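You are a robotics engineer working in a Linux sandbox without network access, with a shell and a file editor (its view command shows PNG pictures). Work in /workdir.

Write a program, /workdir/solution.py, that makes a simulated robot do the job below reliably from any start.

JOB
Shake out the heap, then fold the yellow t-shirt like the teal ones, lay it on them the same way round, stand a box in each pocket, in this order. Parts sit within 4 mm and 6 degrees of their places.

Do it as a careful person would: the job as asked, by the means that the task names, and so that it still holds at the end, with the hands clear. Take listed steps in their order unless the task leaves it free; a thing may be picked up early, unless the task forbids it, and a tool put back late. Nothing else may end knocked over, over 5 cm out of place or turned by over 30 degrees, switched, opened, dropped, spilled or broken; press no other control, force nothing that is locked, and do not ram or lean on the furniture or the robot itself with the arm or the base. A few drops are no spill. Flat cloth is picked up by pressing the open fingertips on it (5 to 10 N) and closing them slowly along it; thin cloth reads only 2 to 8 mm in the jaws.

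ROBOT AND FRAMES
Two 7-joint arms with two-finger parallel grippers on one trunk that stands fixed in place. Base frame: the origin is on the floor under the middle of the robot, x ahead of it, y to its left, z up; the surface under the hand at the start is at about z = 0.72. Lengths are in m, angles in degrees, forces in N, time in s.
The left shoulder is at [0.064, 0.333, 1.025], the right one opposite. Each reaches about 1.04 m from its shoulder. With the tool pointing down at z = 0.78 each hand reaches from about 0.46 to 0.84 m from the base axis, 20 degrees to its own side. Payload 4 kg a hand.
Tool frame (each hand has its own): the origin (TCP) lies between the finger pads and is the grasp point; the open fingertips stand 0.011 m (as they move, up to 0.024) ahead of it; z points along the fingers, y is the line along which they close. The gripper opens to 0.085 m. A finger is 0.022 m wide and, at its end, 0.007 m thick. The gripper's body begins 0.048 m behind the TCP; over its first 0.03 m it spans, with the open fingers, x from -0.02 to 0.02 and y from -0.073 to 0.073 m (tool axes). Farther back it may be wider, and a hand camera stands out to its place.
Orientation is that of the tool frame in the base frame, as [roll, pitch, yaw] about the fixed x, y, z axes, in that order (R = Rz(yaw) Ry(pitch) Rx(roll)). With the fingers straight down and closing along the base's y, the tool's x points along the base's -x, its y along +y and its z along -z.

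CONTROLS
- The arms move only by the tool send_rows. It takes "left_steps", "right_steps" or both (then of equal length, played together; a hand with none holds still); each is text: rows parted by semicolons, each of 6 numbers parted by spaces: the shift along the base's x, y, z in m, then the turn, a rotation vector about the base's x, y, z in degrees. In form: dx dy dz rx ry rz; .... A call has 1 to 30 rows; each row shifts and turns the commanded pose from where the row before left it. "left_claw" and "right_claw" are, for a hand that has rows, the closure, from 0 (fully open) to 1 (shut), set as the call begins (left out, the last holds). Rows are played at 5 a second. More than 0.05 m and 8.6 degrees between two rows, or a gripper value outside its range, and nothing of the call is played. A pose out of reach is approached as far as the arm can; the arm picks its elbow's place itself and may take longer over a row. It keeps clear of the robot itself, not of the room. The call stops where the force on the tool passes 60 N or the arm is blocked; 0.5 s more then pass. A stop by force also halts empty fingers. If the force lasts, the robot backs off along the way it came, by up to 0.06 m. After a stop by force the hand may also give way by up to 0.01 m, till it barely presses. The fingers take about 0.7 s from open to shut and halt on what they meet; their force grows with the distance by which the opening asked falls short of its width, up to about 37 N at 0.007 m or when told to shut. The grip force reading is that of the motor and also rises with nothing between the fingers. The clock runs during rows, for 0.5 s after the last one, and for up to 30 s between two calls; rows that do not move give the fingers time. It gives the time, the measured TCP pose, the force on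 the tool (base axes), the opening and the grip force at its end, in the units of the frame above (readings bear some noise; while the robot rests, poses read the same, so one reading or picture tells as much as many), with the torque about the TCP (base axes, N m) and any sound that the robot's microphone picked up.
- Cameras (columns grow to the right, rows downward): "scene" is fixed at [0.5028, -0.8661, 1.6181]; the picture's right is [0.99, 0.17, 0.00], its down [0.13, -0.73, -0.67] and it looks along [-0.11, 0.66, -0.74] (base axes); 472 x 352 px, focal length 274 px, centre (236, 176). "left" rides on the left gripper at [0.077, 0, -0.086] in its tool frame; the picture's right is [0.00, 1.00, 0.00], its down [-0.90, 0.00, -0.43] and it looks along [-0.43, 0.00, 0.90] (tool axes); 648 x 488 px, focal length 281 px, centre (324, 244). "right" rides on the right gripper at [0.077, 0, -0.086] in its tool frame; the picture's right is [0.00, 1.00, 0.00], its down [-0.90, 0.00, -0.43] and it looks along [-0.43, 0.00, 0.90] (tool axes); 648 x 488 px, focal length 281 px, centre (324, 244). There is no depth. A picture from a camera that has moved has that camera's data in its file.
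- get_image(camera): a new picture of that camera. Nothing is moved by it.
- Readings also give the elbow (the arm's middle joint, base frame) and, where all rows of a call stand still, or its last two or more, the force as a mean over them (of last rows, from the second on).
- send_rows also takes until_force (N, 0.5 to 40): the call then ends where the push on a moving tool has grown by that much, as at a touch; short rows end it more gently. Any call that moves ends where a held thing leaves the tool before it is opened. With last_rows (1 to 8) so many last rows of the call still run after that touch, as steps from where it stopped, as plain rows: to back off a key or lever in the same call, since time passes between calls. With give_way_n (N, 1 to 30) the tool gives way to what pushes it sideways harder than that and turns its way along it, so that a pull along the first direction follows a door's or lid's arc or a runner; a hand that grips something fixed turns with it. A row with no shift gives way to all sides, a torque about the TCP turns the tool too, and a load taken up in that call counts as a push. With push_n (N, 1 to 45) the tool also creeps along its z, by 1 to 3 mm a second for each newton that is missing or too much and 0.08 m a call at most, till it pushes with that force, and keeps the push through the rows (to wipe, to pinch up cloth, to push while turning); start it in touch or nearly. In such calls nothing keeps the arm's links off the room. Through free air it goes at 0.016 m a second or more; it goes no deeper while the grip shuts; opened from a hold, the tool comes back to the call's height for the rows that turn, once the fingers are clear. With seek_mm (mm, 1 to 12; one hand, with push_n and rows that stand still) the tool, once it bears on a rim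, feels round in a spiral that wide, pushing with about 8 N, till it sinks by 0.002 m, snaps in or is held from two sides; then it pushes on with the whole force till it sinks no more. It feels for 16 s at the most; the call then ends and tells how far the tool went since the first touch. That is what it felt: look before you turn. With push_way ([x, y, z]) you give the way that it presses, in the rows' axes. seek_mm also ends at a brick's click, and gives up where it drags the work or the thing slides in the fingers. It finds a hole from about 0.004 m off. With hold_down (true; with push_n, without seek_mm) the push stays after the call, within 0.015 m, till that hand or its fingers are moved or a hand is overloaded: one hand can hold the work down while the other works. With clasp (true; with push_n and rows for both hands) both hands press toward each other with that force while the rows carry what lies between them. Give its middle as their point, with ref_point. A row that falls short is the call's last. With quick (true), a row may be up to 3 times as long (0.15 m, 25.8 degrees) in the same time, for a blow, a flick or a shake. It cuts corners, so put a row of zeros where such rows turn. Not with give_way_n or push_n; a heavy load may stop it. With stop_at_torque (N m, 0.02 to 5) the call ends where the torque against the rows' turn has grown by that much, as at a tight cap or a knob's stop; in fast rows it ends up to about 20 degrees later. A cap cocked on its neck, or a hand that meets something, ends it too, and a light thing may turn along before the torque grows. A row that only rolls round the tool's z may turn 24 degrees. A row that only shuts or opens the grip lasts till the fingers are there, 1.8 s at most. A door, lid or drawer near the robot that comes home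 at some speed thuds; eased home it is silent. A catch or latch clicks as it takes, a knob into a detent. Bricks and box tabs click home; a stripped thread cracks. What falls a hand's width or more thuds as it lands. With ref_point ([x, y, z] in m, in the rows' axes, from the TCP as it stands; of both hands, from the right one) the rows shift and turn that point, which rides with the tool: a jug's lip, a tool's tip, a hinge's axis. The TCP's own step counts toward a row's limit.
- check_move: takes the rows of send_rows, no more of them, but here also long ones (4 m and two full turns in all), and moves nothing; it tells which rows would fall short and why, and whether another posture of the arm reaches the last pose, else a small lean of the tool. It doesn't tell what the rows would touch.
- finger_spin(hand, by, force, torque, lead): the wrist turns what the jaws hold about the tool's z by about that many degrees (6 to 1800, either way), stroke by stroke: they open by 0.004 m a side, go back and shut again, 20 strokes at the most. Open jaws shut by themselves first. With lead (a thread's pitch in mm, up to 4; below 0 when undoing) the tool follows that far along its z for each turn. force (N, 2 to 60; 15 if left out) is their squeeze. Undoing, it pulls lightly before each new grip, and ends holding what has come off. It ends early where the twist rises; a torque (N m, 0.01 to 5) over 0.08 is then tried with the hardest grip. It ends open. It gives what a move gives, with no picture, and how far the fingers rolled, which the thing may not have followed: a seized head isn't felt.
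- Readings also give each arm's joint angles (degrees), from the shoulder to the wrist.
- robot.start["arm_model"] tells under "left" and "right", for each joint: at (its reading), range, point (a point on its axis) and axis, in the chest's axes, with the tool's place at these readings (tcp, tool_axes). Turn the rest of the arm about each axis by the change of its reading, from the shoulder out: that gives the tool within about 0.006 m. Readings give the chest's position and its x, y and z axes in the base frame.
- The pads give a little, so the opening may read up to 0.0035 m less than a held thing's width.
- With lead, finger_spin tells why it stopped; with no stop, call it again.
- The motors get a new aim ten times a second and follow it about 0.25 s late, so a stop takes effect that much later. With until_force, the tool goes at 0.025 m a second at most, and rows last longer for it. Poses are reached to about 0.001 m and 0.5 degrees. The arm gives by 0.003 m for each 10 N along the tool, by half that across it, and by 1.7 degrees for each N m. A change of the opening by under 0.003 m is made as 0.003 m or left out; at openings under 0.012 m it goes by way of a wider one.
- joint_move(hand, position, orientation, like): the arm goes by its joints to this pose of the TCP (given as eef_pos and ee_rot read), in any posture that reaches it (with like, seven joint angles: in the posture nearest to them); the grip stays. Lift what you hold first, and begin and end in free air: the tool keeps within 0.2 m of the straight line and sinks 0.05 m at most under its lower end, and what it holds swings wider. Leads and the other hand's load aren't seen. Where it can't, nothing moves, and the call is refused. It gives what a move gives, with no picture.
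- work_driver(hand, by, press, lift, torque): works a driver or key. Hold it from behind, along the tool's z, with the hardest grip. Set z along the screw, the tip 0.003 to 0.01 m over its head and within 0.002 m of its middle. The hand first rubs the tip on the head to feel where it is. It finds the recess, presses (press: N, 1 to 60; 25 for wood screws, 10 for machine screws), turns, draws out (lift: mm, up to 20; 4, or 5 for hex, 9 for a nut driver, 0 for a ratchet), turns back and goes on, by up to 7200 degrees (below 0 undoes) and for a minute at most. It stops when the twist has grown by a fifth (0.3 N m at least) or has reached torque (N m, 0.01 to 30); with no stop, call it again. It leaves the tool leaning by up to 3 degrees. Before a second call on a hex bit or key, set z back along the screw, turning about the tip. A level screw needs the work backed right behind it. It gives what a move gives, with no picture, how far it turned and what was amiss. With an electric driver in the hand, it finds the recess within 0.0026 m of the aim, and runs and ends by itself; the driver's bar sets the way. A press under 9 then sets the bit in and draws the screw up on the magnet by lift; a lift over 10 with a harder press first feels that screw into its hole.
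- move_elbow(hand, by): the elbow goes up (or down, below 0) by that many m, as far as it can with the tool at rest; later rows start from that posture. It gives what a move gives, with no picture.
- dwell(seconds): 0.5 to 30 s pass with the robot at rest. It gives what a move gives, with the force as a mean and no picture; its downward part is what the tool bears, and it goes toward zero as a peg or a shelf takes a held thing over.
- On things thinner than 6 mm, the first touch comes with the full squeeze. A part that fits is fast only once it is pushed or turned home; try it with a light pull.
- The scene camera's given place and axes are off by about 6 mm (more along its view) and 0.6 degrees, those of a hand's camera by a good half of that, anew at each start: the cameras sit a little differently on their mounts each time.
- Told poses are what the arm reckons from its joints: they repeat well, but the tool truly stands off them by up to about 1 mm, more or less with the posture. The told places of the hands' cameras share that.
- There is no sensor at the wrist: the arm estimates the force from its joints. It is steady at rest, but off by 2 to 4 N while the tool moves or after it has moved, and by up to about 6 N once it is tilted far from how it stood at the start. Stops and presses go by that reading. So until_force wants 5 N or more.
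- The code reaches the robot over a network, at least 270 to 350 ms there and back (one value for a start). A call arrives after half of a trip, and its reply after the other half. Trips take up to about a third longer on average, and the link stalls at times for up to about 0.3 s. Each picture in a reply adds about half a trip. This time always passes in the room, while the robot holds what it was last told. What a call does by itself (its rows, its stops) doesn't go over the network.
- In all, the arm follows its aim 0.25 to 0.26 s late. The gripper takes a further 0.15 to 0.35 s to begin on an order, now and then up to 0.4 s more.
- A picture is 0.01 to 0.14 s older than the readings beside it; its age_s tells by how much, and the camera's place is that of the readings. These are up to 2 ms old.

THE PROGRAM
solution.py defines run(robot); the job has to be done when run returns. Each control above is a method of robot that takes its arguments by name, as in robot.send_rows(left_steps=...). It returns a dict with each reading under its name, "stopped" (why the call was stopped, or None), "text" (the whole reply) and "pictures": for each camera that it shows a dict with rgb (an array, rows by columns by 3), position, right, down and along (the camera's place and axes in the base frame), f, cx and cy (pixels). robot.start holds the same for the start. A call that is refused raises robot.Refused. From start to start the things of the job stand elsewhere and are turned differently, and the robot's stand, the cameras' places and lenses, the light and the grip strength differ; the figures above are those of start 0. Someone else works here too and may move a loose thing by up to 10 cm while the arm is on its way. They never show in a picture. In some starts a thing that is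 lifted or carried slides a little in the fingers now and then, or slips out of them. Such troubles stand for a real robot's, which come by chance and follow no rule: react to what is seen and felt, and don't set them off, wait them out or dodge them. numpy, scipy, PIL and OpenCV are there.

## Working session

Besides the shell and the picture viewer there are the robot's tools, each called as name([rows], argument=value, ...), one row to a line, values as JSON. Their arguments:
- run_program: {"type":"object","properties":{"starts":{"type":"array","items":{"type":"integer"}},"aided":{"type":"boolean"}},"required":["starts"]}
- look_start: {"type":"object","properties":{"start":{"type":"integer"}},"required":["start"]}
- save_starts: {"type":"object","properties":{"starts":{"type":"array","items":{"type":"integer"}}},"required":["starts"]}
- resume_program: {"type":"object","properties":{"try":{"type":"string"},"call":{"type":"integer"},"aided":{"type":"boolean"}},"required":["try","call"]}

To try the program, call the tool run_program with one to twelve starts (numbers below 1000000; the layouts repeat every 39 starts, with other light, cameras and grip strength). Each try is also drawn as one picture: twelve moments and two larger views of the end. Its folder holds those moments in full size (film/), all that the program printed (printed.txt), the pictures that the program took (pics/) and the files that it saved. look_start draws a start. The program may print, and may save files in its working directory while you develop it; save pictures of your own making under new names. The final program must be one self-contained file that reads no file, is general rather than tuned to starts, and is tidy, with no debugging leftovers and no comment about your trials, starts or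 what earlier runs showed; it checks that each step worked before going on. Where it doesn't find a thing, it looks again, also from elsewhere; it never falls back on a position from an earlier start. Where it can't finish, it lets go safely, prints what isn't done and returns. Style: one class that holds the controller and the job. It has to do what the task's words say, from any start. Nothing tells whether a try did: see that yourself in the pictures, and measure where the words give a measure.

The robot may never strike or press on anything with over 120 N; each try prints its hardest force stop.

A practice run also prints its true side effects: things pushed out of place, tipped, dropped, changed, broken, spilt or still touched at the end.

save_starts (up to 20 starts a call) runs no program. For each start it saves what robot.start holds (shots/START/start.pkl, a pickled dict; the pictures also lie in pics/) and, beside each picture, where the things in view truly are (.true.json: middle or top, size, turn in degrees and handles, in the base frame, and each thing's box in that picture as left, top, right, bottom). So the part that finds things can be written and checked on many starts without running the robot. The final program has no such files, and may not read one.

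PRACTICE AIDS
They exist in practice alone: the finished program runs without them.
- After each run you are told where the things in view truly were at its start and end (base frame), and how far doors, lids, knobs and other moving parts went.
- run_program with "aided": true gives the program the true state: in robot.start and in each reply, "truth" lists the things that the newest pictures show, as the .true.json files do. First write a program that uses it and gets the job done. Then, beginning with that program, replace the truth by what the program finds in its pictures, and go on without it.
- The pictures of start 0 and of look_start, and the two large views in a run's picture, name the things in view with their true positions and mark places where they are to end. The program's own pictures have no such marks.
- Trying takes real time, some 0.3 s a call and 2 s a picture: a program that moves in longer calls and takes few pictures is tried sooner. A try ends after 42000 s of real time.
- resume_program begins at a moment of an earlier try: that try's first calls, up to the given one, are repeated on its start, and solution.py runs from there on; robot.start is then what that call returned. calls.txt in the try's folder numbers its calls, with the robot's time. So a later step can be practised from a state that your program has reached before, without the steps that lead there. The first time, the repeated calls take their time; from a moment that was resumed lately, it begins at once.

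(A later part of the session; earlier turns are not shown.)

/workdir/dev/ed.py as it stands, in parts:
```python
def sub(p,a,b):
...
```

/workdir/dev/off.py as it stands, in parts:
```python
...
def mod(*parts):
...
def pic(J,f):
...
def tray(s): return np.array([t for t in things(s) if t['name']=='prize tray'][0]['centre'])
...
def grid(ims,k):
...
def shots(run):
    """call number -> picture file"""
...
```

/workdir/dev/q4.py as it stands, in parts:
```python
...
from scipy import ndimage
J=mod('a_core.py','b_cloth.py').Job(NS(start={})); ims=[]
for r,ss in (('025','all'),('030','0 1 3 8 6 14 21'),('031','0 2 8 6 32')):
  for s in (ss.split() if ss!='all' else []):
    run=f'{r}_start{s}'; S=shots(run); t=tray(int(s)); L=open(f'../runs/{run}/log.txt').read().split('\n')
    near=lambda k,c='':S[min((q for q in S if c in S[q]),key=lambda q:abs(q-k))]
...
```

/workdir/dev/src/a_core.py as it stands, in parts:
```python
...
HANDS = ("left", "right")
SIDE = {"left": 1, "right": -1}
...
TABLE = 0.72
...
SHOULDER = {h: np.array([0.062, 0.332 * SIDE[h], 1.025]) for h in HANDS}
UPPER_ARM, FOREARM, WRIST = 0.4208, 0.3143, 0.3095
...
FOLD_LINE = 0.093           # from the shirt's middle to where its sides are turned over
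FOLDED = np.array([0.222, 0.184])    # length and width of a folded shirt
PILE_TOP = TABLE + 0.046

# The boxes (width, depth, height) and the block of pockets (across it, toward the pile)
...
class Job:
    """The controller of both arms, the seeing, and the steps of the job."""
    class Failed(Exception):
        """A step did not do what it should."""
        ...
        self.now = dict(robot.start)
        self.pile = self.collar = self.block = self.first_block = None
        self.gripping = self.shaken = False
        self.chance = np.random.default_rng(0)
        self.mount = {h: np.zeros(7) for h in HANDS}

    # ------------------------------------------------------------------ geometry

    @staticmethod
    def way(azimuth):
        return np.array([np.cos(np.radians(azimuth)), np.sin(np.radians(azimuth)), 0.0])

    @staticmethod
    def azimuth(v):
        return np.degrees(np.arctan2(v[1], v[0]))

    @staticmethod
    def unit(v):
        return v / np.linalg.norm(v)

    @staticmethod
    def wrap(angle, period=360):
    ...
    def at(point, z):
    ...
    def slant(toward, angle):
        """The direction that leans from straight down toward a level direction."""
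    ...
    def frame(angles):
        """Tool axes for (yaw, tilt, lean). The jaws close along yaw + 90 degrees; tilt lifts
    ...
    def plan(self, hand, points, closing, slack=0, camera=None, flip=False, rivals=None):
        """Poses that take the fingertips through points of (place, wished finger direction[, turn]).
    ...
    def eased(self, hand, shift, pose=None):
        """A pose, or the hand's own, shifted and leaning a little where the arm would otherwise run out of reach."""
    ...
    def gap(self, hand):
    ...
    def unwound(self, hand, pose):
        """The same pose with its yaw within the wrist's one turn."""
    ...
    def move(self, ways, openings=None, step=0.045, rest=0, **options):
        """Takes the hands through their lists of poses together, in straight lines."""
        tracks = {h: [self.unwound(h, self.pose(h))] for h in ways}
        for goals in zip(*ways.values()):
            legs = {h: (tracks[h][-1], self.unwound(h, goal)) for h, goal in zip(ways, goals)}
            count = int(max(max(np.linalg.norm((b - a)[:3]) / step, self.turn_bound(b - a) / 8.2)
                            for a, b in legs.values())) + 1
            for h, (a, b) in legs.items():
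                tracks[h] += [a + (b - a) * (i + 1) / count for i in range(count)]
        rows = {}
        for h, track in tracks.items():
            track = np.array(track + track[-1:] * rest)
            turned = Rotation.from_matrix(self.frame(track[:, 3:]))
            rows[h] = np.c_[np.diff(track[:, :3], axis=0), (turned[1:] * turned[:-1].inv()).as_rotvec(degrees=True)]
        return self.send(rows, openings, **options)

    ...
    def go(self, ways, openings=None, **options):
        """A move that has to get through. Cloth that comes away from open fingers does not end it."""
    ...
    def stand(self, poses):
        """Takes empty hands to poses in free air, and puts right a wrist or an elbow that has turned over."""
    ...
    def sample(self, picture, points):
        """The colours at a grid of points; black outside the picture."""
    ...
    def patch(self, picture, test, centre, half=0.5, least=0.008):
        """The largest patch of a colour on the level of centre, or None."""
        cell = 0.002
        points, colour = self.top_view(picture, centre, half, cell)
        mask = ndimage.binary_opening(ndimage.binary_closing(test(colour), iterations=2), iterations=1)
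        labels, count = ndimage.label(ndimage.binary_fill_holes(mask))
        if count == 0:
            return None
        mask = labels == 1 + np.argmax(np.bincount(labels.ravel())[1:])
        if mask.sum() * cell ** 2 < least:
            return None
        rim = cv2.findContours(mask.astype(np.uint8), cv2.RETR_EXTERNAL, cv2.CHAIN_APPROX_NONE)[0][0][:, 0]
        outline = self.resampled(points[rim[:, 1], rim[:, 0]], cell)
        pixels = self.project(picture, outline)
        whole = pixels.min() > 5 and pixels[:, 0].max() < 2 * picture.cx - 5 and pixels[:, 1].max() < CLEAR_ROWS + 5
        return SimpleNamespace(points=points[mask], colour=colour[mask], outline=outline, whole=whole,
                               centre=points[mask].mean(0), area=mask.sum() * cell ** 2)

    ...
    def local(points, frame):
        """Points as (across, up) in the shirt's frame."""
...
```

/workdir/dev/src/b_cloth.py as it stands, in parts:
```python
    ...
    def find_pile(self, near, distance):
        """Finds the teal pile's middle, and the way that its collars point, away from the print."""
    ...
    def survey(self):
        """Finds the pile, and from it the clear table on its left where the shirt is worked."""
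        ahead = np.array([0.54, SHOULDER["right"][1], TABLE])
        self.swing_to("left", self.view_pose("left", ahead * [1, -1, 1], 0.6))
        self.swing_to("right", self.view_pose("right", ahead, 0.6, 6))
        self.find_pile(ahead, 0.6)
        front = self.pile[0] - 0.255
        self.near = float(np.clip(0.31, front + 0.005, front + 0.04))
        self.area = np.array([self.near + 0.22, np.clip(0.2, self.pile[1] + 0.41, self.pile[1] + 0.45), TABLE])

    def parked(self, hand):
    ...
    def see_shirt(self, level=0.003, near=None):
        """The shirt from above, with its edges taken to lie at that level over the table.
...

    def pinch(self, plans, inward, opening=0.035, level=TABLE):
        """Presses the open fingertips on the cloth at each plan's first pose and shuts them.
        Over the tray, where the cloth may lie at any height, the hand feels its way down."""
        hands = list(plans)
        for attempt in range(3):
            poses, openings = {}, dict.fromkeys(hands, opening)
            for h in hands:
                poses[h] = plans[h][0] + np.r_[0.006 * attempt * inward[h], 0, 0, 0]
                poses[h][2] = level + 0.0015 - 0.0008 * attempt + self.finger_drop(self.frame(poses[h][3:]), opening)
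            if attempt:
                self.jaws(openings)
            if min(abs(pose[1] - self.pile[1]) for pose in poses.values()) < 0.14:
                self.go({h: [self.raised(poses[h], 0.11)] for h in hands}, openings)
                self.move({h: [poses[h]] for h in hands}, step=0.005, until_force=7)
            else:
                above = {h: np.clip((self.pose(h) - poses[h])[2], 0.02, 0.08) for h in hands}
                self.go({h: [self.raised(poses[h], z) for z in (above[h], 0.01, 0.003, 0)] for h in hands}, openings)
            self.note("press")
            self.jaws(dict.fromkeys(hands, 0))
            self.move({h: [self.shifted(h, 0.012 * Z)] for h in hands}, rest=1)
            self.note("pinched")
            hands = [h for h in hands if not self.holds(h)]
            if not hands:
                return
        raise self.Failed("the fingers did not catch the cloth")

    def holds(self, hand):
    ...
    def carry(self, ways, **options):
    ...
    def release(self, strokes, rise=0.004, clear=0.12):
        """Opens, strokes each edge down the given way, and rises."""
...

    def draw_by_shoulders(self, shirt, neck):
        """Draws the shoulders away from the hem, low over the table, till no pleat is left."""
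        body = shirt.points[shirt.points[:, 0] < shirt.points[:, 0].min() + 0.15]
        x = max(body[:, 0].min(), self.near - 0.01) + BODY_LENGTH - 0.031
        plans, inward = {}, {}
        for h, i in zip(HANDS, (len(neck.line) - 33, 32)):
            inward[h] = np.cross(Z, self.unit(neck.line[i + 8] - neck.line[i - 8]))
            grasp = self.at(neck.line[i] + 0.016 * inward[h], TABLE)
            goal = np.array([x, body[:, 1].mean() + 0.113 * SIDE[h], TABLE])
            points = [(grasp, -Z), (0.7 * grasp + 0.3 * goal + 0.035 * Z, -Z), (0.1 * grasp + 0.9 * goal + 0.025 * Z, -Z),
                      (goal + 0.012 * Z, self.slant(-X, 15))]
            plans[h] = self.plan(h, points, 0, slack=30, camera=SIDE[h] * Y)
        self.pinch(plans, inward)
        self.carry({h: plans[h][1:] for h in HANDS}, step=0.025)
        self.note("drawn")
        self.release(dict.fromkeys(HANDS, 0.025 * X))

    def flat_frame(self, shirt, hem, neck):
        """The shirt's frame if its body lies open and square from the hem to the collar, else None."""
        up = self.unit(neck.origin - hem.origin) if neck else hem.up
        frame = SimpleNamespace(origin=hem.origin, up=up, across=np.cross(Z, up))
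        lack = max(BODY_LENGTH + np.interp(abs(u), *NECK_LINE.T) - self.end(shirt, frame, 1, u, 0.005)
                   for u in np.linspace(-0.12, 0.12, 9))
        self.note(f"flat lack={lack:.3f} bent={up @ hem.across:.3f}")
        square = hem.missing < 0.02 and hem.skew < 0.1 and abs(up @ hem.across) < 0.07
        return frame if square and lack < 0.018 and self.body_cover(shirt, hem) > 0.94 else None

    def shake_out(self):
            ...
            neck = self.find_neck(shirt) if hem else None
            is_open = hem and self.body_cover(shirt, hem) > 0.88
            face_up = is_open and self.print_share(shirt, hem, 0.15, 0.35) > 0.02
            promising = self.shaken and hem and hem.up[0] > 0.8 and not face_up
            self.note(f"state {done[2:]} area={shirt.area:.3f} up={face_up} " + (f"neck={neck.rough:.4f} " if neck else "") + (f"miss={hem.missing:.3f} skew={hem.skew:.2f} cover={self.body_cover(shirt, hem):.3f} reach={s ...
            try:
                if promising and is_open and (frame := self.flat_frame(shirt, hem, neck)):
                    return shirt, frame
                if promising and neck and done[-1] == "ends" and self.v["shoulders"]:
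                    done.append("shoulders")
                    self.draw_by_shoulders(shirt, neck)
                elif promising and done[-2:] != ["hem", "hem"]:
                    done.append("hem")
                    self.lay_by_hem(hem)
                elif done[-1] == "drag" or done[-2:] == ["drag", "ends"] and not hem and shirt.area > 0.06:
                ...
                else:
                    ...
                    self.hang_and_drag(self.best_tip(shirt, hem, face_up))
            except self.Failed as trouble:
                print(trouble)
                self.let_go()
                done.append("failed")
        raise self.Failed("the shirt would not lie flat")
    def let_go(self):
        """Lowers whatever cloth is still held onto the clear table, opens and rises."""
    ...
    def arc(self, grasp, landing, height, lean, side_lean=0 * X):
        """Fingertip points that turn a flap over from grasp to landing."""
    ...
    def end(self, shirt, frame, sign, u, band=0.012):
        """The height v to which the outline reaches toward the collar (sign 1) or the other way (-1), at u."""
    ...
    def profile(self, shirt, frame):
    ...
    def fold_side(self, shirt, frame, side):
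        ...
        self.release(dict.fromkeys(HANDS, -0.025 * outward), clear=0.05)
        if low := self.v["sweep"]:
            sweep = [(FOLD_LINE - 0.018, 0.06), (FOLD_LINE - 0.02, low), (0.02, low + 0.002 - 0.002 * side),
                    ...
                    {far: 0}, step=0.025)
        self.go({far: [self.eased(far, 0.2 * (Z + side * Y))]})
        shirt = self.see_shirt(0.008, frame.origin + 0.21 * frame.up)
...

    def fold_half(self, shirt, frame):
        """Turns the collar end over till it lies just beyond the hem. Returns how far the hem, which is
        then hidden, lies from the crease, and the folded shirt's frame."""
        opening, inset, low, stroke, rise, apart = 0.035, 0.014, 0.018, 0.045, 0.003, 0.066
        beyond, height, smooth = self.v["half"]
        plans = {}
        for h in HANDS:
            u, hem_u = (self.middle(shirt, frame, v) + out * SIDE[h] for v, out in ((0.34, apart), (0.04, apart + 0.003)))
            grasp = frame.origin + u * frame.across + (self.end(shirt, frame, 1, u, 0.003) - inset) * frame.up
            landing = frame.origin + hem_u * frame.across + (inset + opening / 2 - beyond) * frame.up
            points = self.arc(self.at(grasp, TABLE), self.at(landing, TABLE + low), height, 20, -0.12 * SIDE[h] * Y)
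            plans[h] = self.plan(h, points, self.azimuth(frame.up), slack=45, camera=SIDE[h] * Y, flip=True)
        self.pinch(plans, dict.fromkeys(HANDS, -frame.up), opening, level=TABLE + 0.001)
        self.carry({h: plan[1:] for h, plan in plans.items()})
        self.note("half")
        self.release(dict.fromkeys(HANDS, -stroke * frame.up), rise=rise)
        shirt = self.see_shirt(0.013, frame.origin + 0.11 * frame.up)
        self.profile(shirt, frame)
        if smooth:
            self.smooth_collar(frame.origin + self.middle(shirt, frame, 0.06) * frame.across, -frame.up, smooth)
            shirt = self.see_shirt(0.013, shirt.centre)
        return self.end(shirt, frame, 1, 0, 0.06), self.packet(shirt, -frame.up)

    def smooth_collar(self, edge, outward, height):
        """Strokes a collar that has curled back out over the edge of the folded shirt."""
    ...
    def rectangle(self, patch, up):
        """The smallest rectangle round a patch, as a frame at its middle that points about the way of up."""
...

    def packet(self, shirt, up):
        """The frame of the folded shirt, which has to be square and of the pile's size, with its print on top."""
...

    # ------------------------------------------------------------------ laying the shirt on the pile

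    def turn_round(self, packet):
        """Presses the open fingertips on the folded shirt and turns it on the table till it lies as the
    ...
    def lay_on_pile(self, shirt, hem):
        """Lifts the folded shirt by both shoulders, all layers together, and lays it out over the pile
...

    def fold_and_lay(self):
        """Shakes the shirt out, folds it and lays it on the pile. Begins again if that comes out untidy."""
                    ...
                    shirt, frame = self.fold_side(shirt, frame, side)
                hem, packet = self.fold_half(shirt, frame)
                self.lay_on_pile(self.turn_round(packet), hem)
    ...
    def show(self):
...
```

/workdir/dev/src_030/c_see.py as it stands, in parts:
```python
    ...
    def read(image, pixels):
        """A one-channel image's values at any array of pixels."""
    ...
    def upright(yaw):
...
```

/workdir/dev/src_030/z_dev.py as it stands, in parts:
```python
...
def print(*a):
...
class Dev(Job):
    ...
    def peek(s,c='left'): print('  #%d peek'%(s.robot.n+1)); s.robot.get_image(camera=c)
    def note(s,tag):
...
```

View /workdir/dev/a.png

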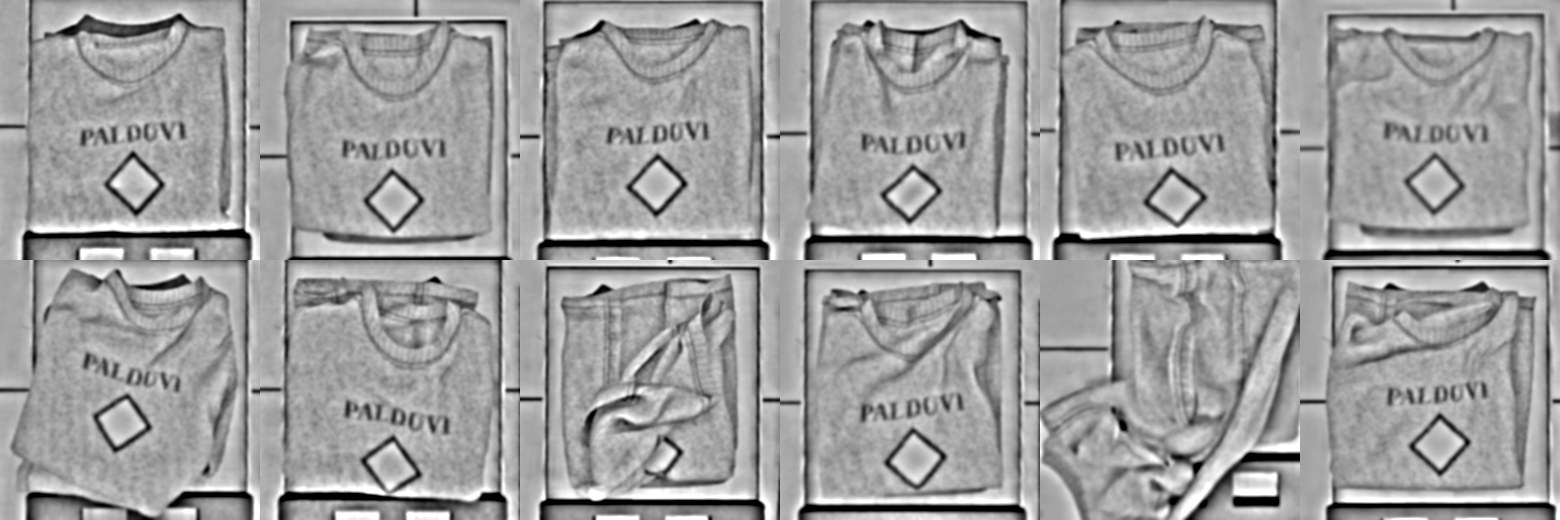

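```bash
cd /workdir/dev; diff <(sed -n '/def lay_on_pile/,/def lies_on/p' src_030/b_cloth.py) <(sed -n '/def lay_on_pile/,/def lies_on/p' src/b_cloth.py); cat > q5.py <<'E'
from off import *
from scipy import ndimage
J=mod('a_core.py','b_cloth.py').Job(NS(start={})); ims=[]
def find_print(self,picture,frame):
    ticks=np.arange(-120,121)/1000
    green=self.sample(picture,frame.origin+ticks[:,None,None]*frame.up+ticks[None,:,None]*frame.across)[...,1]
    def marks(im): return ndimage.gaussian_filter(im,1.5)-ndimage.gaussian_filter(im,7)
    v,u=np.mgrid[-15:66,-60:61]; out=[]
    for turn in np.radians([-10,-5,0,5,10]):
        a,b=u*np.cos(turn)+v*np.sin(turn),v*np.cos(turn)-u*np.sin(turn)
        pattern=(abs(abs(a)+abs(b)-28)<2.5)+0.35*((abs(a)<52)&(abs(b-50)<8))
        fit=cv2.matchTemplate(marks(-np.log(green+0.05)),marks(np.float32(pattern)),cv2.TM_CCOEFF_NORMED)
        _,best,_,(col,row)=cv2.minMaxLoc(fit); out.append((best,ticks[col+60],ticks[row+15],np.degrees(turn)))
    return max(out),marks(-np.log(green+.05))
for r,ss in (('030','0 1 3 8 6 14 21'),('031','0 2 8 6 32')):
  for s in ss.split():
    run=f'{r}_start{s}'; S=shots(run); t=tray(int(s)); L=open(f'../runs/{run}/log.txt').read().split('\n')
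    near=lambda k,c='':S[min((q for q in S if c in S[q]),key=lambda q:abs(q-k))]
    kp=[int(l.split()[0][1:]) for l in L if ' packet ' in l]; k=[int(l.split()[0][1:]) for l in L if 'on pile' in l][0]; txt=run
    for kk,cam,c,up in ((kp[0],'left',[t[0],t[1]+.45,.733],-1),(kp[1],'left',[t[0],t[1]+.45,.733],1),(k,'right',[t[0]+.057,t[1]+.002,.779],1)):
        p=pic(J,near(kk,cam)); sh=J.patch(p,J.is_yellow,np.array(c),.5); f=J.rectangle(sh,np.array([up,0,0.]))
        (b,u,v,tn),m=find_print(J,p,f)
        try: cr=J.end(sh,f,-1,u,.03); far=min(J.end(sh,f,1,u+q,.012) for q in (.05,-.05))
        except Exception: cr=far=0
        txt+=' | %.2f u%3.0f d%3.0f room %3.0f t%3.0f'%(b,u*1e3,(v-cr)*1e3,(far-v)*1e3,tn)
        im=cv2.cvtColor(np.clip(160-m*500,0,255).astype('u1'),8); cv2.circle(im,(int(u*1e3+120),int(v*1e3+120)),3,(0,0,255),-1); ims.append(im[::-1,::-1])
    print(txt)
grid(ims,6)
E
python3 q5.py
```

```text
1c1
<     def lay_on_pile(self, hem):
---
>     def lay_on_pile(self, shirt, hem):
4d3
<         shirt = self.see_shirt(0.01)
7c6,7
<         opening, inset, over, low, lean, extra, back = self.v["lay"]
---
>         opening, inset, over = 0.05, -0.002, 0.01
>         low, lean, extra, back, spread = self.v["lay"]
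15c15
<             u, splay = 0.068 * SIDE[h], -0.12 * SIDE[h] * Y
---
>             u, splay = 0.064 * SIDE[h], -0.12 * SIDE[h] * Y
30d29
<         self.peek("scene")
32,35c31
<         self.peek()
<         self.carry({h: plans[h][7:9] for h in HANDS}, step=0.015)
<         self.peek()
<         self.carry({h: plans[h][9:] for h in HANDS}, step=0.015)
---
>         self.carry({h: plans[h][7:] for h in HANDS}, step=0.015)
38c34,40
<         self.release(dict.fromkeys(HANDS, 0.02 * self.collar), rise=0.012)
---
>         if spread:
>             self.go({h: [self.shifted(h, spread * self.collar + 0.002 * Z)] for h in HANDS}, dict.fromkeys(HANDS, 0.056), step=0.008, rest=2)
>             self.note("spread")
>             self.peek()
>             self.go({h: [self.eased(h, z * Z) for z in (0.05, 0.12)] for h in HANDS}, step=0.03)
>         else:
>             self.release(dict.fromkeys(HANDS, 0.025 * self.collar), rise=0.012)
030_start0 | 0.69 u -3 d 45 room 164 t -5 | 0.67 u -4 d 41 room 164 t  0 | 0.72 u -5 d 51 room 149 t  0
030_start1 | 0.77 u -2 d 35 room 172 t  0 | 0.69 u -2 d 33 room 173 t  0 | 0.77 u -4 d 36 room 170 t  0
030_start3 | 0.78 u-10 d 44 room 168 t  0 | 0.75 u-10 d 43 room 170 t  0 | 0.75 u -7 d 50 room 160 t  0
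030_start8 | 0.63 u -6 d 38 room 165 t -5 | 0.55 u -9 d 30 room 169 t -5 | 0.63 u -8 d 44 room 164 t -5
030_start6 | 0.77 u  0 d 34 room 174 t -5 | 0.72 u  1 d 28 room 178 t  0 | 0.68 u -1 d 39 room 177 t  0
030_start14 | 0.78 u -2 d 37 room 173 t  0 | 0.76 u-10 d 34 room 171 t  0 | 0.77 u -6 d 44 room 151 t  0
030_start21 | 0.77 u-12 d 41 room 170 t  5 | 0.81 u -7 d 43 room 166 t  5 | 0.80 u  1 d 82 room 143 t  0
031_start0 | 0.74 u -4 d 31 room 176 t  5 | 0.64 u -3 d 29 room 182 t  0 | 0.67 u -3 d 32 room 183 t 10
031_start2 | 0.74 u-10 d 26 room 179 t  0 | 0.74 u-10 d 22 room 187 t  0 | 0.31 u -2 d 35 room 162 t  0
031_start8 | 0.72 u -7 d 26 room 181 t  0 | 0.73 u -7 d 24 room 182 t  0 | 0.68 u -2 d 32 room 172 t  0
031_start6 | 0.67 u -5 d 15 room 207 t  0 | 0.73 u -5 d 11 room 208 t  0 | 0.30 u-20 d 85 room 260 t  0
031_start32 | 0.74 u-10 d 36 room 170 t -5 | 0.72 u-11 d 38 room 169 t-10 | 0.77 u-13 d 45 room 152 t -5
```

View /workdir/dev/a.png

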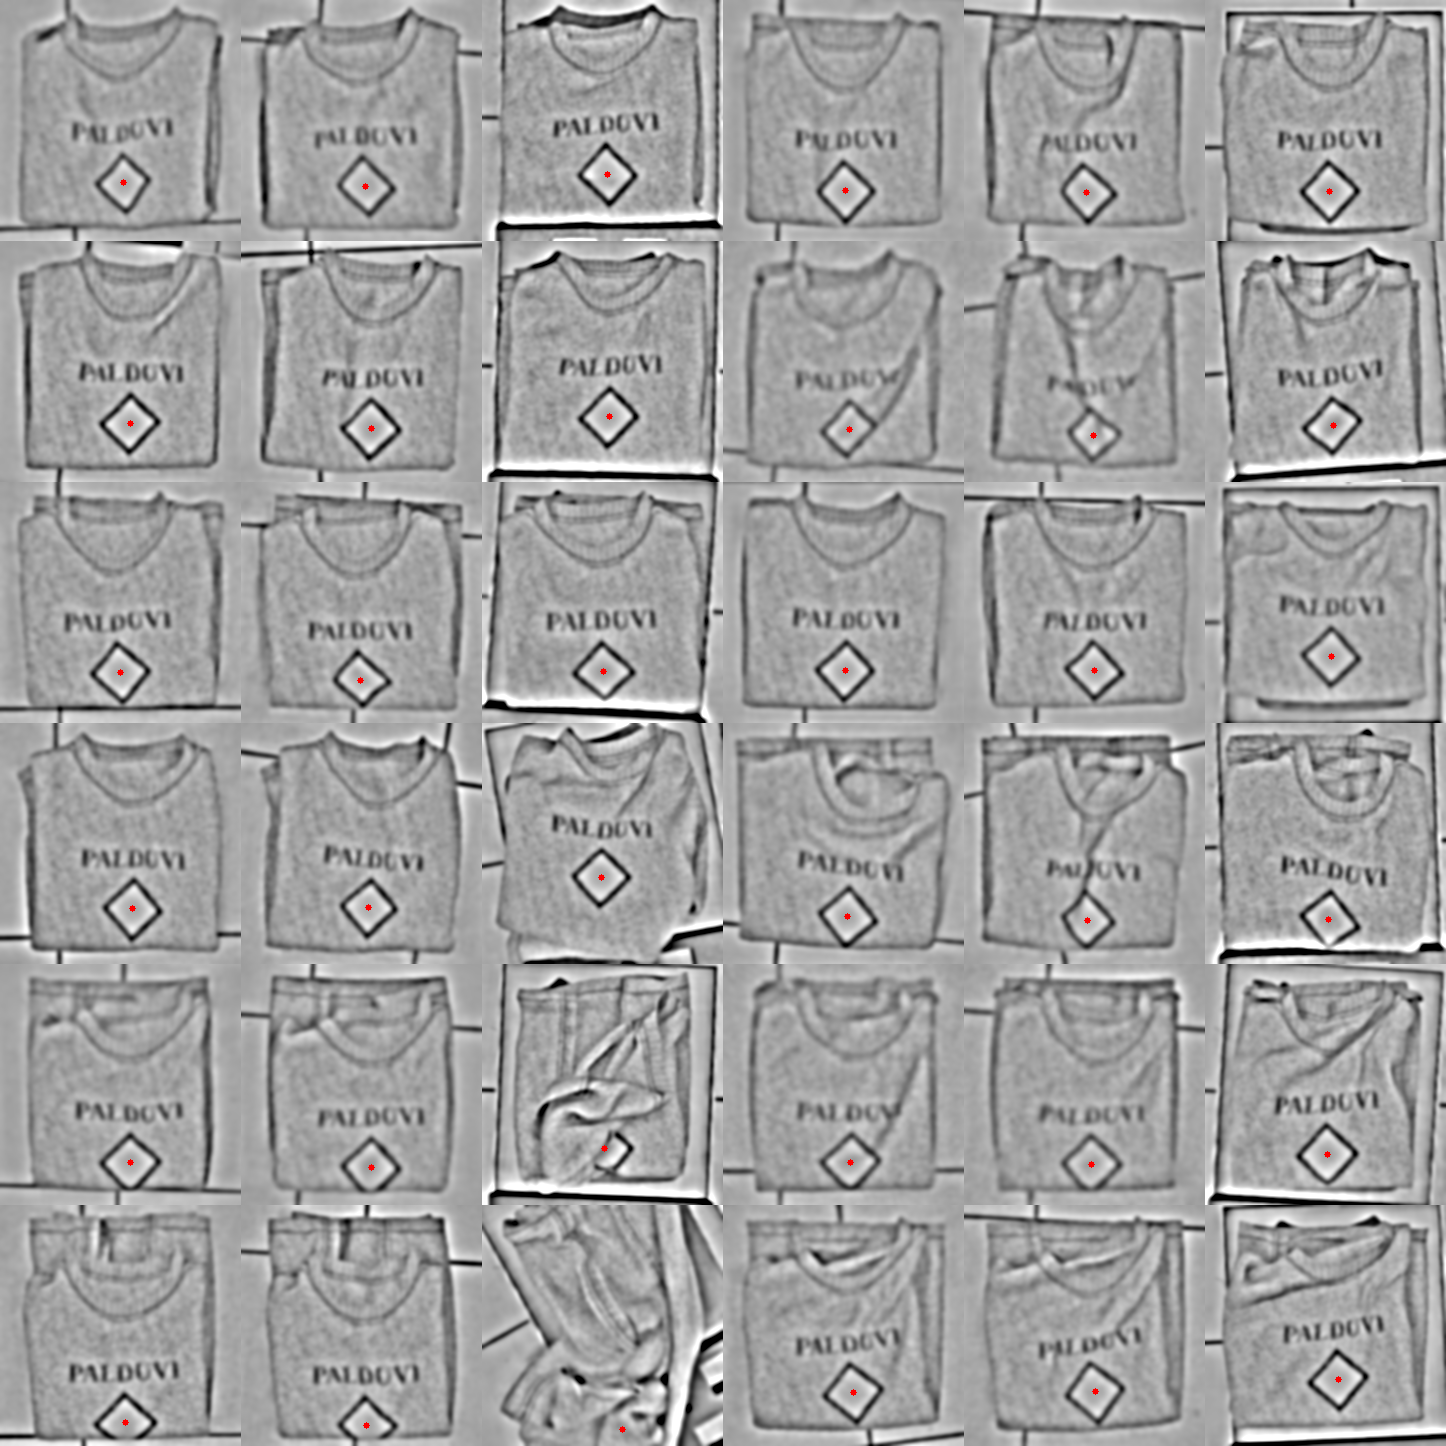

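```bash
cd /workdir/dev; cp -r src src_031; cat ed.py; cat > e11.py <<'E'
from ed import *
# reach-safe moves
sub(A,'''            legs = {h: (tracks[h][-1], self.unwound(h, goal)) for h, goal in zip(ways, goals)}
            count = int(max(max(np.linalg.norm((b - a)[:3]) / step, self.turn_bound(b - a) / 8.2)
                            for a, b in legs.values())) + 1
            for h, (a, b) in legs.items():
                tracks[h] += [a + (b - a) * (i + 1) / count for i in range(count)]
''','''            count, excess = 0, 1
            while excess >= 1:
                count = int(max(count, 1) * excess) + (count > 0)
                legs = {h: self.line(h, tracks[h][-1], self.unwound(h, goal), count) for h, goal in zip(ways, goals)}
                excess = max(self.row_size(change, step) for leg in legs.values() for change in np.diff(leg, axis=0))
            for h, leg in legs.items():
                tracks[h] += list(leg[1:])
''')
sub(A,'''    @staticmethod
    def turn_bound(change):
        """No turn that changes yaw, tilt and lean by this much is larger."""
        yaw, tilt, lean = abs(change[3:])
        return np.hypot(tilt, yaw + lean)
''','''    def line(self, hand, start, end, count):
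        """Poses in even steps from start to end, drawn in where the arm would be stretched straight."""
        poses = np.linspace(start, end, count + 1)
        wrist = poses[:, :3] - WRIST * self.frame(poses[:, 3:])[..., 2] - SHOULDER[hand]
        reach = max(UPPER_ARM + FOREARM - 0.012, np.linalg.norm(wrist[0]))
        allowed = np.sqrt(np.maximum(reach ** 2 - wrist[:, 2:] ** 2, 0.01))
        poses[:, :2] -= wrist[:, :2] * np.maximum(1 - allowed / np.linalg.norm(wrist[:, :2], axis=1, keepdims=True), 0)
        return poses

    @staticmethod
    def row_size(change, step):
        """Below one where a change of pose is small enough for one row."""
        yaw, tilt, lean = abs(change[3:])
        return max(np.linalg.norm(change[:3]) / step, np.hypot(tilt, yaw + lean) / 8.2)
''')
sub(A,"SimpleNamespace(points=points[mask], colour=colour[mask], outline=outline, whole=whole,\n                               centre=","SimpleNamespace(picture=picture, points=points[mask], colour=colour[mask], outline=outline, whole=whole,\n                               centre=")
sub(A,'''FOLDED = np.array([0.222, 0.184])    # length and width of a folded shirt
''','''FOLDED = np.array([0.222, 0.184])    # length and width of a folded shirt
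BADGE_TO_SHOULDER = 0.165   # from the diamond on the chest up to the shoulders beside the collar
''')
open(A,'a').write('''
    def find_badge(self, shirt, frame):
        """Where the diamond lies on a folded shirt, as (across, up), or None unless it and the lettering show."""
        def marks(image):
            return np.float32(ndimage.gaussian_filter(image, 1.5) - ndimage.gaussian_filter(image, 7))

        ticks = np.arange(-120, 121) / 1000
        green = self.sample(shirt.picture, frame.origin + ticks[:, None, None] * frame.up + ticks[:, None] * frame.across)[..., 1]
        darkness, matches = marks(-np.log(green + 0.05)), []
        for turn in range(-10, 11, 5):
            v, u = np.tensordot(self.upright(turn)[:2, :2], np.mgrid[-15:66, -60:61], 1)
            pattern = (abs(abs(u) + abs(v) - 28) < 2.5) + 0.35 * ((abs(u) < 52) & (abs(v - 50) < 8))
            _, score, _, (column, row) = cv2.minMaxLoc(cv2.matchTemplate(darkness, marks(pattern), cv2.TM_CCOEFF_NORMED))
            matches.append((score, ticks[column + 60], ticks[row + 15]))
        score, *place = max(matches)
        self.note(f"badge {score:.2f}")
        return place if score > 0.45 else None
''')
sub(B,"np.clip(0.2, self.pile[1] + 0.41, self.pile[1] + 0.45)","np.clip(0.15, self.pile[1] + 0.4, self.pile[1] + 0.45)")
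# pinch: a second try where too few layers are caught
sub(B,"def pinch(self, plans, inward, opening=0.035, level=TABLE):","def pinch(self, plans, inward, opening=0.035, level=TABLE, thickness=0):")
sub(B,'''        """Presses the open fingertips on the cloth at each plan's first pose and shuts them.
''','''        """Presses the open fingertips on the cloth at each plan's first pose and shuts them, and again
        farther in where they catch nothing, or less than the thickness of all its layers.
''')
sub(B,"hands = [h for h in hands if not self.holds(h)]\n            if not hands:","hands = [h for h in hands if not self.holds(h) or attempt == 0 and self.gap(h) < thickness]\n            if not hands:")
src=open(B).read()
def cut(a,b,new=''):
    global src
    i=src.index(a); j=src.index(b,i); src=src[:i]+new+src[j:]
cut("    def draw_by_shoulders","    def flat_frame")
cut('''                if promising and neck and done[-1] == "ends"''','''promising and done[-2:] != ["hem", "hem"]''','                if ')
cut('''        if low := self.v["sweep"]:''','''        self.go({far: [self.eased(far, 0.2 * (Z + side * Y))]})''')
cut("    def fold_half","    def smooth_collar",'''    def fold_half(self, shirt, frame):
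        """Turns the collar end over onto the hem, a little short of it, so that the hem bears the collar."""
        short, low, stroke, rise, smooth = self.v["half"]
        plans = {}
        for h in HANDS:
            u, hem_u = (self.middle(shirt, frame, v) + out * SIDE[h] for v, out in ((0.34, 0.068), (0.04, 0.072)))
            grasp = frame.origin + u * frame.across + (self.end(shirt, frame, 1, u, 0.003) - 0.014) * frame.up
            landing = frame.origin + hem_u * frame.across + (0.0315 + short) * frame.up
            points = self.arc(self.at(grasp, TABLE), self.at(landing, TABLE + low), 0.125, 20, -0.12 * SIDE[h] * Y)
            plans[h] = self.plan(h, points, self.azimuth(frame.up), slack=45, camera=SIDE[h] * Y, flip=True)
        self.pinch(plans, dict.fromkeys(HANDS, -frame.up), level=TABLE + 0.001)
        self.carry({h: plan[1:] for h, plan in plans.items()})
        self.note("half")
        self.release(dict.fromkeys(HANDS, -stroke * frame.up), rise=rise)
        shirt = self.see_shirt(0.013, frame.origin + 0.11 * frame.up)
        self.profile(shirt, frame)
        if smooth:
            self.smooth_collar(frame.origin + self.middle(shirt, frame, 0.06) * frame.across, -frame.up, smooth)
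            shirt = self.see_shirt(0.013, shirt.centre)
        return self.packet(shirt, -frame.up)

''')
cut("    def packet(self","    # ------------------------------------------------------------------ laying",'''    def packet(self, shirt, up, slack=0):
        """The frame of the folded shirt. It has to be square and of the pile's size, give or take some slack,
        with its print on top and in the middle, and the collar spread out above that."""
        packet = self.rectangle(shirt, up)
        badge = self.find_badge(shirt, packet)
        if badge is None:
            raise self.Failed("the shirt's front does not lie smooth on top")
        packet.crease, packet.shoulders = self.end(shirt, packet, -1, badge[0], 0.03), badge[1] + BADGE_TO_SHOULDER
        room = min(self.end(shirt, packet, 1, badge[0] + u) for u in (0.05, -0.05)) - packet.shoulders
        self.note(f"packet {packet.origin.round(3)} {self.azimuth(packet.up):.0f} L={packet.length:.3f} W={packet.width:.3f} filled={packet.filled:.2f} u={badge[0]:.3f} d={badge[1] - packet.crease:.3f} room={room:.3f}")
        if abs([packet.length, packet.width] - FOLDED).max() > 0.018 + slack or packet.filled < 0.9 - 3 * slack:
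            raise self.Failed("the folded shirt is not square and of the pile's size")
        if abs(badge[0]) > 0.018 + slack or not -0.002 - slack < room < 0.036:
            raise self.Failed("the collar does not lie as it should")
        return packet

''')
cut("    def lay_on_pile","    def fold_and_lay",'''    def lay_on_pile(self, shirt):
        """Lifts the folded shirt by both shoulders, all layers together, and lays it out over the pile
        from its crease. The fingers lean outward as they land, so that the edge is not tucked under."""
        packet = self.packet(shirt, self.collar, slack=0.005)
        self.find_pile(self.pile, 0.42)
        low, lean, extra, stroke = self.v["lay"]
        turn = self.wrap(self.azimuth(self.collar) - self.azimuth(packet.up))
        if abs(turn) > 30:
            raise self.Failed("the shirt did not turn round")
        middle = self.middle(shirt, packet, 0.04)
        edges = {h: self.end(shirt, packet, 1, middle + 0.067 * SIDE[h], 0.006) for h in HANDS}
        opening = max(max(edges.values()) - packet.shoulders, 0.006) + 0.04
        plans = {}
        for h in HANDS:
            u, splay = 0.067 * SIDE[h], -0.12 * SIDE[h] * Y
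            v = edges[h] + 0.002 - opening / 2
            hang = v - opening / 2 - packet.crease
            grasp = self.at(packet.origin + (middle + u) * packet.across + v * packet.up, TABLE)
            foot = self.pile - packet.length / 2 * self.collar + (u - 0.002) * np.cross(Z, self.collar)
            points = [(grasp, splay - Z), (grasp - 0.3 * hang * packet.up + 0.6 * hang * Z, splay - Z),
                      (self.at(grasp - 0.6 * hang * packet.up, PILE_TOP + hang + 0.06), splay - Z)]
            end = hang + extra
            for x, z, share in ((0, hang + 0.06, 0), (0, hang + 0.012, 0), (0.5 * hang, 0.78 * hang, 0.5),
                                (end - 0.012, 0.052, 1), (end - 0.012, 0.028, 1), (end - 0.006, low, 1), (end, low, 1)):
                points.append((foot + x * self.collar + z * Z, splay + self.slant(self.collar, lean * share), turn))
            plans[h] = self.plan(h, points, self.azimuth(packet.up), slack=30, camera=SIDE[h] * Y)
        self.pinch(plans, dict.fromkeys(HANDS, -packet.up), opening, level=TABLE + 0.002, thickness=0.0045)
        self.carry({h: plans[h][1:4] for h in HANDS}, step=0.035, rest=4)
        self.carry({h: plans[h][4:7] for h in HANDS}, step=0.025)
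        self.carry({h: plans[h][7:] for h in HANDS}, step=0.015)
        self.note("laid")
        self.peek()
        self.release(dict.fromkeys(HANDS, stroke * self.collar), rise=0.012)

    def check_pile(self, slack):
        """The shirt has to lie neatly folded on the teal ones, edge over edge and the same way round."""
        self.stand({h: self.parked(h) for h in HANDS})
        picture = self.picture("right")
        shirt = self.patch(picture, self.is_yellow, self.pile + 0.013 * Z, half=0.4)
        if shirt is None or self.patch(picture, self.is_teal, self.pile, half=0.3):
            raise self.Failed("the shirt does not cover the pile")
        us, vs = self.local(shirt.outline, SimpleNamespace(origin=self.pile, up=self.collar, across=np.cross(Z, self.collar)))
        off = np.array([vs.max(), -vs.min(), us.max(), -us.min()]) - np.repeat(FOLDED, 2) / 2
        self.note(f"on pile {(off * 1e3).round()}")
        self.show()
        turn = self.wrap(self.azimuth(self.packet(shirt, self.collar, slack).up) - self.azimuth(self.collar))
        if abs(off).max() > 0.016 + slack or abs(turn) > 1500 * slack:
            raise self.Failed("the shirt does not lie square on the pile")

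''')
cut('''                hem, packet = self.fold_half(shirt, frame)''','''            except self.Failed as trouble:
                print(trouble)
                self.let_go()
        raise self.Failed("the shirt could not''','''                self.lay_on_pile(self.turn_round(self.fold_half(shirt, frame)))
                self.check_pile(slack=0.005)
                return
''')
open(B,'w').write(src)
E
python3 e11.py; sed -n '/def shake_out/,/def let_go/p' src/b_cloth.py; grep -n "upright" src/*.py | head -5
```

```text
def sub(p,a,b):
    s=open(p).read(); assert s.count(a)==1,(p,a,s.count(a)); open(p,'w').write(s.replace(a,b))
def between(p,a,b,new):
    s=open(p).read(); i=s.index(a); j=s.index(b,i) if b else len(s); open(p,'w').write(s[:i]+new+s[j:])
A,B,C,D,ZD=('/workdir/dev/src/'+n for n in ('a_core.py','b_cloth.py','c_see.py','d_boxes.py','z_dev.py'))
    def shake_out(self):
        """Works the shirt till it lies flat on its face, collar away. Returns it, and its frame."""
        done = ["", ""]
        for _ in range(self.v.get("turns", 24)):
            shirt = self.see_shirt()
            hem = self.find_hem(shirt)
            neck = self.find_neck(shirt) if hem else None
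            is_open = hem and self.body_cover(shirt, hem) > 0.88
            face_up = is_open and self.print_share(shirt, hem, 0.15, 0.35) > 0.02
            promising = self.shaken and hem and hem.up[0] > 0.8 and not face_up
            self.note(f"state {done[2:]} area={shirt.area:.3f} up={face_up} " + (f"neck={neck.rough:.4f} " if neck else "") + (f"miss={hem.missing:.3f} skew={hem.skew:.2f} cover={self.body_cover(shirt, hem):.3f} reach={self.local(shirt.outline, hem)[0].min():.3f} {self.local(shirt.outline, hem)[0].max():.3f}" if hem else ""))
            try:
                if promising and is_open and (frame := self.flat_frame(shirt, hem, neck)):
                    return shirt, frame
                if promising and done[-2:] != ["hem", "hem"]:
                    done.append("hem")
                    self.lay_by_hem(hem)
                elif done[-1] == "drag" or done[-2:] == ["drag", "ends"] and not hem and shirt.area > 0.06:
                    done.append("ends")
                    self.lay_by_ends(shirt, Y if done[-2] == "drag" else -X)
                else:
                    done.append("drag")
                    self.hang_and_drag(self.best_tip(shirt, hem, face_up))
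            except self.Failed as trouble:
                print(trouble)
                self.let_go()
                done.append("failed")
        raise self.Failed("the shirt would not lie flat")

    def let_go(self):
src/a_core.py:139:        """Zero unless the upper arm stands nearly upright, where the shoulder is apt to turn over."""
src/a_core.py:507:            v, u = np.tensordot(self.upright(turn)[:2, :2], np.mgrid[-15:66, -60:61], 1)
src/c_see.py:44:        return block[:3] - POCKET_DEPTH * Z + POCKETS @ self.upright(block[3]).T
src/c_see.py:47:    def upright(yaw):
src/c_see.py:52:        axes = self.upright(block[3])
```

```bash
cd /workdir/dev; cat src/x6.py; cat t10.py; cat fake.py | head -80; cat mk.sh
```

```text
def shape(J,poly,o,up):
    ac=np.cross(Z,up); P=np.array([o+u*ac+v*up for u,v in poly]); out=J.resampled(np.vstack([np.linspace(a,b,60) for a,b in zip(P,np.roll(P,-1,0))]),0.002)
    return SimpleNamespace(outline=out,points=out,centre=out.mean(0),area=abs(cv2.contourArea(np.float32(poly)))),SimpleNamespace(origin=o,up=up,across=ac,ends=[o+0.16*ac,o-0.16*ac])
def run(robot):
    J=Dev(Spy(robot)); J.robot.cloth=False; print('real',time.time())
    J.v=dict(sweep=.01,tol=.03,half=(-.008,.075,.012),lay=(.009,12,.004,.008,.022))
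    J.survey(); J.calibrate_cameras(); J.see_shirt(); J.note('views')
    J.holds=lambda h:J.gap(h)<.02; J.print_share=lambda *a:1; J.profile=lambda *a:0; J.stretch=lambda:0; J.find_pile=lambda *a:0
    T=[(-.158,0),(.158,0),(.158,.26),(.18,.26),(.2,.33),(.131,.386),(.051,.426),(0,.415),(-.051,.426),(-.131,.386),(-.2,.33),(-.18,.26),(-.158,.26)]
    o=np.array([J.near+.02,J.area[1],.72]); S=lambda poly,o=o:shape(J,poly,o,X)
    flat,f=S(T); one,_=S([(min(u,.093),v) for u,v in T]); two,_=S([(np.clip(u,-.085,.093),v) for u,v in T])
    box=[(-.095,0),(.095,0),(.095,.222),(-.095,.222)]
    look=lambda:J.stand({'left':J.view_pose('left',J.area,.58),'right':J.parked('right')})
    Q=[]; J.see_shirt=lambda *a:(look(),Q[0])[1]
    tip=lambda p,a:SimpleNamespace(place=np.array(p),inward=J.way(a))
    def step(tag,fn,*q):
        Q[:]=q; print('--',tag)
        try: fn()
        except J.Failed as e: print('FAILED',tag,e); J.let_go()
        look()
    look()
    step('hem',lambda:J.lay_by_hem(f))
    step('side1',lambda:J.fold_side(flat,f,1),one); step('side-1',lambda:J.fold_side(one,f,-1),two)
    step('half',lambda:J.fold_half(two,f),S(box)[0])
    step('spin',lambda:J.turn_round(J.rectangle(S(box)[0],-X)),0)
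    step('lay',lambda:J.lay_on_pile(S(box,np.array([J.near+.02,np.clip(0,J.pile[1]+.33,J.area[1]),.72]))[0],.215))
    J.stand({'left':J.parked('left')})
    step('drag pile',lambda:J.hang_and_drag(tip(J.pile+[-.11,.09,0],-45)))
    step('drag sleeve',lambda:J.hang_and_drag(tip(o+[.33,-.2,0],100)))
    step('drag near',lambda:J.hang_and_drag(tip(o+[0,-.1,0],20)))
    step('diag',lambda:J.lay_by_ends(S([(-.12,-.0),(.25,.2),(-.25,.25)])[0],-X))
    o2=o+.035*X; T[4]=(.24,.32); T[-3]=(-.24,.32); flat,f=S(T,o2); one=S([(min(u,.093),v) for u,v in T],o2)[0]; two=S([(np.clip(u,-.085,.093),v) for u,v in T],o2)[0]
    step('far side1',lambda:J.fold_side(flat,f,1),one); step('far side-1',lambda:J.fold_side(one,f,-1),two)
    step('far half',lambda:J.fold_half(two,f),S(box,o2)[0])
    J.note('end'); print('real',time.time())
# offline air run with arm-arm clearance and shoulder angle per call
from fake import *
import builtins
xf=sys.argv[2] if len(sys.argv)>2 else 'x6.py'; lim=float(sys.argv[3]) if len(sys.argv)>3 else .16
src=''.join(open('/workdir/dev/src/'+p).read() for p in ('a_core.py','b_cloth.py','c_see.py','d_boxes.py','z_dev.py',xf)).replace("_LOG=open('log.txt','w')","_LOG=open('/tmp/log.txt','w')")
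def chain(m,h,p,R):
    S=m.SHOULDER[h]; W=p-m.WRIST*R[:,2]; a=W-S; d=np.linalg.norm(a); o=a/d; up=m.Z-o*o[2]; up/=np.linalg.norm(up); d=min(d,.735)
    f=(m.UPPER_ARM**2-m.FOREARM**2+d*d)/2/d; E=S+o*f+up*np.sqrt(max(m.UPPER_ARM**2-f*f,0))
    hz=o*[1,1,0]; hz/=np.linalg.norm(hz)
    return np.vstack([np.linspace(S,E,12),np.linspace(E,W,12),np.linspace(W,p-.06*R[:,2],12)]),np.degrees(np.arctan2((E-S)@hz,(E-S)[2]))
class F2(Fake):
    def send_rows(s,**a):
        T={}
        for h in('left','right'):
            R=Rot.from_euler('xyz',s.o[h+'_ee_rot'],degrees=True); p=np.array(s.o[h+'_eef_pos']); T[h]=[]
            n=len((a.get('left_steps') or a['right_steps']).split(';'))
            rows=np.array([[float(v) for v in r.split()] for r in a[h+'_steps'].split(';')]) if h+'_steps' in a else np.zeros((n,6))
            if 'until_force' in a: rows=rows[:2]
            for r in rows: p=p+r[:3]; R=Rot.from_rotvec(r[3:],degrees=True)*R; T[h].append(chain(s.m,h,p,R.as_matrix()))
        D=[np.linalg.norm(l[0][:,None]-r[0][None],axis=-1) for l,r in zip(T['left'],T['right'])]; k=int(np.argmin([d.min() for d in D])); i,j=np.unravel_index(D[k].argmin(),D[k].shape)
        import inspect; fn=[f.function for f in inspect.stack() if f.filename=='src' and f.function not in('send','move','go','f','<lambda>','step','run','<dictcomp>')]
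        j2={h:min(t[1] for t in T[h]) for h in T if h+'_steps' in a}
        if D[k].min()<lim: s.cl.append('%s %s row %d/%d clear %.3f L%s R%s'%(s.tag,'/'.join(fn[::-1]),k+1,len(D),D[k].min(),'ufh'[i//12],'ufh'[j//12]))
        for h in j2:
            if j2[h]<8: s.j2.append((s.tag,fn[0] if fn else '',h[0],int(j2[h])))
        return Fake.send_rows(s,**a)
for s in map(int,sys.argv[1].split(',')):
    m=types.ModuleType('m'); exec(compile(src,'src','exec'),m.__dict__); r=F2(s); r.m=m; r.cl=[]; r.j2=[]; r.J=m.Job(r); t=tray(s)
    def fp(J,*a): J.collar=m.X; J.pile=np.array([t[0]+.052,t[1],m.PILE_TOP])
    m.Job.find_pile=fp; m.Job.find_block=lambda J,p,near,yaw:np.r_[t[0]-.163,t[1],.746,-90]; m.Job.fit_edges=lambda J,p,s,m,sp,r:(sp*0,1); m.Job.picture=lambda J,c:0; m.Job.see_shirt=lambda J:0; m.Dev.note=lambda *a:0; m.Job.stand=lambda J,ps:J.move({h:[p] for h,p in ps.items()},dict.fromkeys(ps,.085))
    def pr(*a):
        if a[0]=='--': r.tag=a[1]
        elif a[0]!='real': print(*a)
    m.print=pr; m.run(r); d={}
    for b in r.bad: d.setdefault(b[:2],[]).append(b[2:])
    print(s,t[:2],*[(k,len(v),v[len(v)//2]) for k,v in d.items()],*r.cl,sep='\n   '); print('   j2',len(r.j2),sorted(r.j2,key=lambda q:q[-1])[:4])
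from off import *
import pickle
from scipy.spatial.transform import Rotation as Rot
class Fake:
    class Refused(Exception): pass
    def __init__(s,n): s.start={k:v for k,v in pickle.load(open(f'/workdir/shots/{n}/start.pkl','rb')).items() if k!='pictures'}; s.o=dict(s.start); s.o['stopped']=None; s.bad=[]; s.rows=0; s.tag=''
    def joint_move(s,hand,position,orientation,like):
        s.o[hand+'_eef_pos']=position; s.o[hand+'_ee_rot']=orientation; return dict(s.o)
    def get_image(s,camera): return {'pictures':{camera:None}}
    def send_rows(s,**a):
        for h in('left','right'):
            if h+'_steps' not in a: continue
            R=Rot.from_euler('xyz',s.o[h+'_ee_rot'],degrees=True); p=np.array(s.o[h+'_eef_pos']); rows=np.array([[float(v) for v in r.split()] for r in a[h+'_steps'].split(';')])
            assert len(rows)<=30
            if 'until_force' in a: rows=rows[:2]
            for r in rows:
                k=3 if a.get('quick') else 1
                assert np.linalg.norm(r[:3])<=0.05*k and np.linalg.norm(r[3:])<=8.6*k,r
                p=p+r[:3]; R=Rot.from_rotvec(r[3:],degrees=True)*R
                d,b,ro=s.J.posture(h,p,R.as_matrix())
                if d>0.728 or d<0.245 or b>118 or abs(ro)>172: s.bad.append((s.tag,h,np.round(p,2).tolist(),round(float(d),3),int(b),int(ro)))
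            s.o[h+'_eef_pos']=p; s.o[h+'_ee_rot']=R.as_euler('xyz',degrees=True)
            if h+'_claw' in a: s.o[h+'_finger_gap']=max(0.003,0.085*(1-a[h+'_claw']))
        s.rows+=len(rows); s.o['time']=s.rows*0.2
        return dict(s.o)
def shape(J,poly,o,up):
    ac=np.cross([0,0,1.],up); P=np.array([o+u*ac+v*up for u,v in poly]); out=J.resampled(np.vstack([np.linspace(a,b,60) for a,b in zip(P,np.roll(P,-1,0))]),0.002)
    return NS(outline=out,points=out,centre=out.mean(0)),NS(origin=o,up=up,across=ac,ends=[o+0.16*ac,o-0.16*ac])
#!/bin/bash
cd /workdir/dev/src; cat "$@" > /workdir/solution.py; python3 -m py_compile /workdir/solution.py
```

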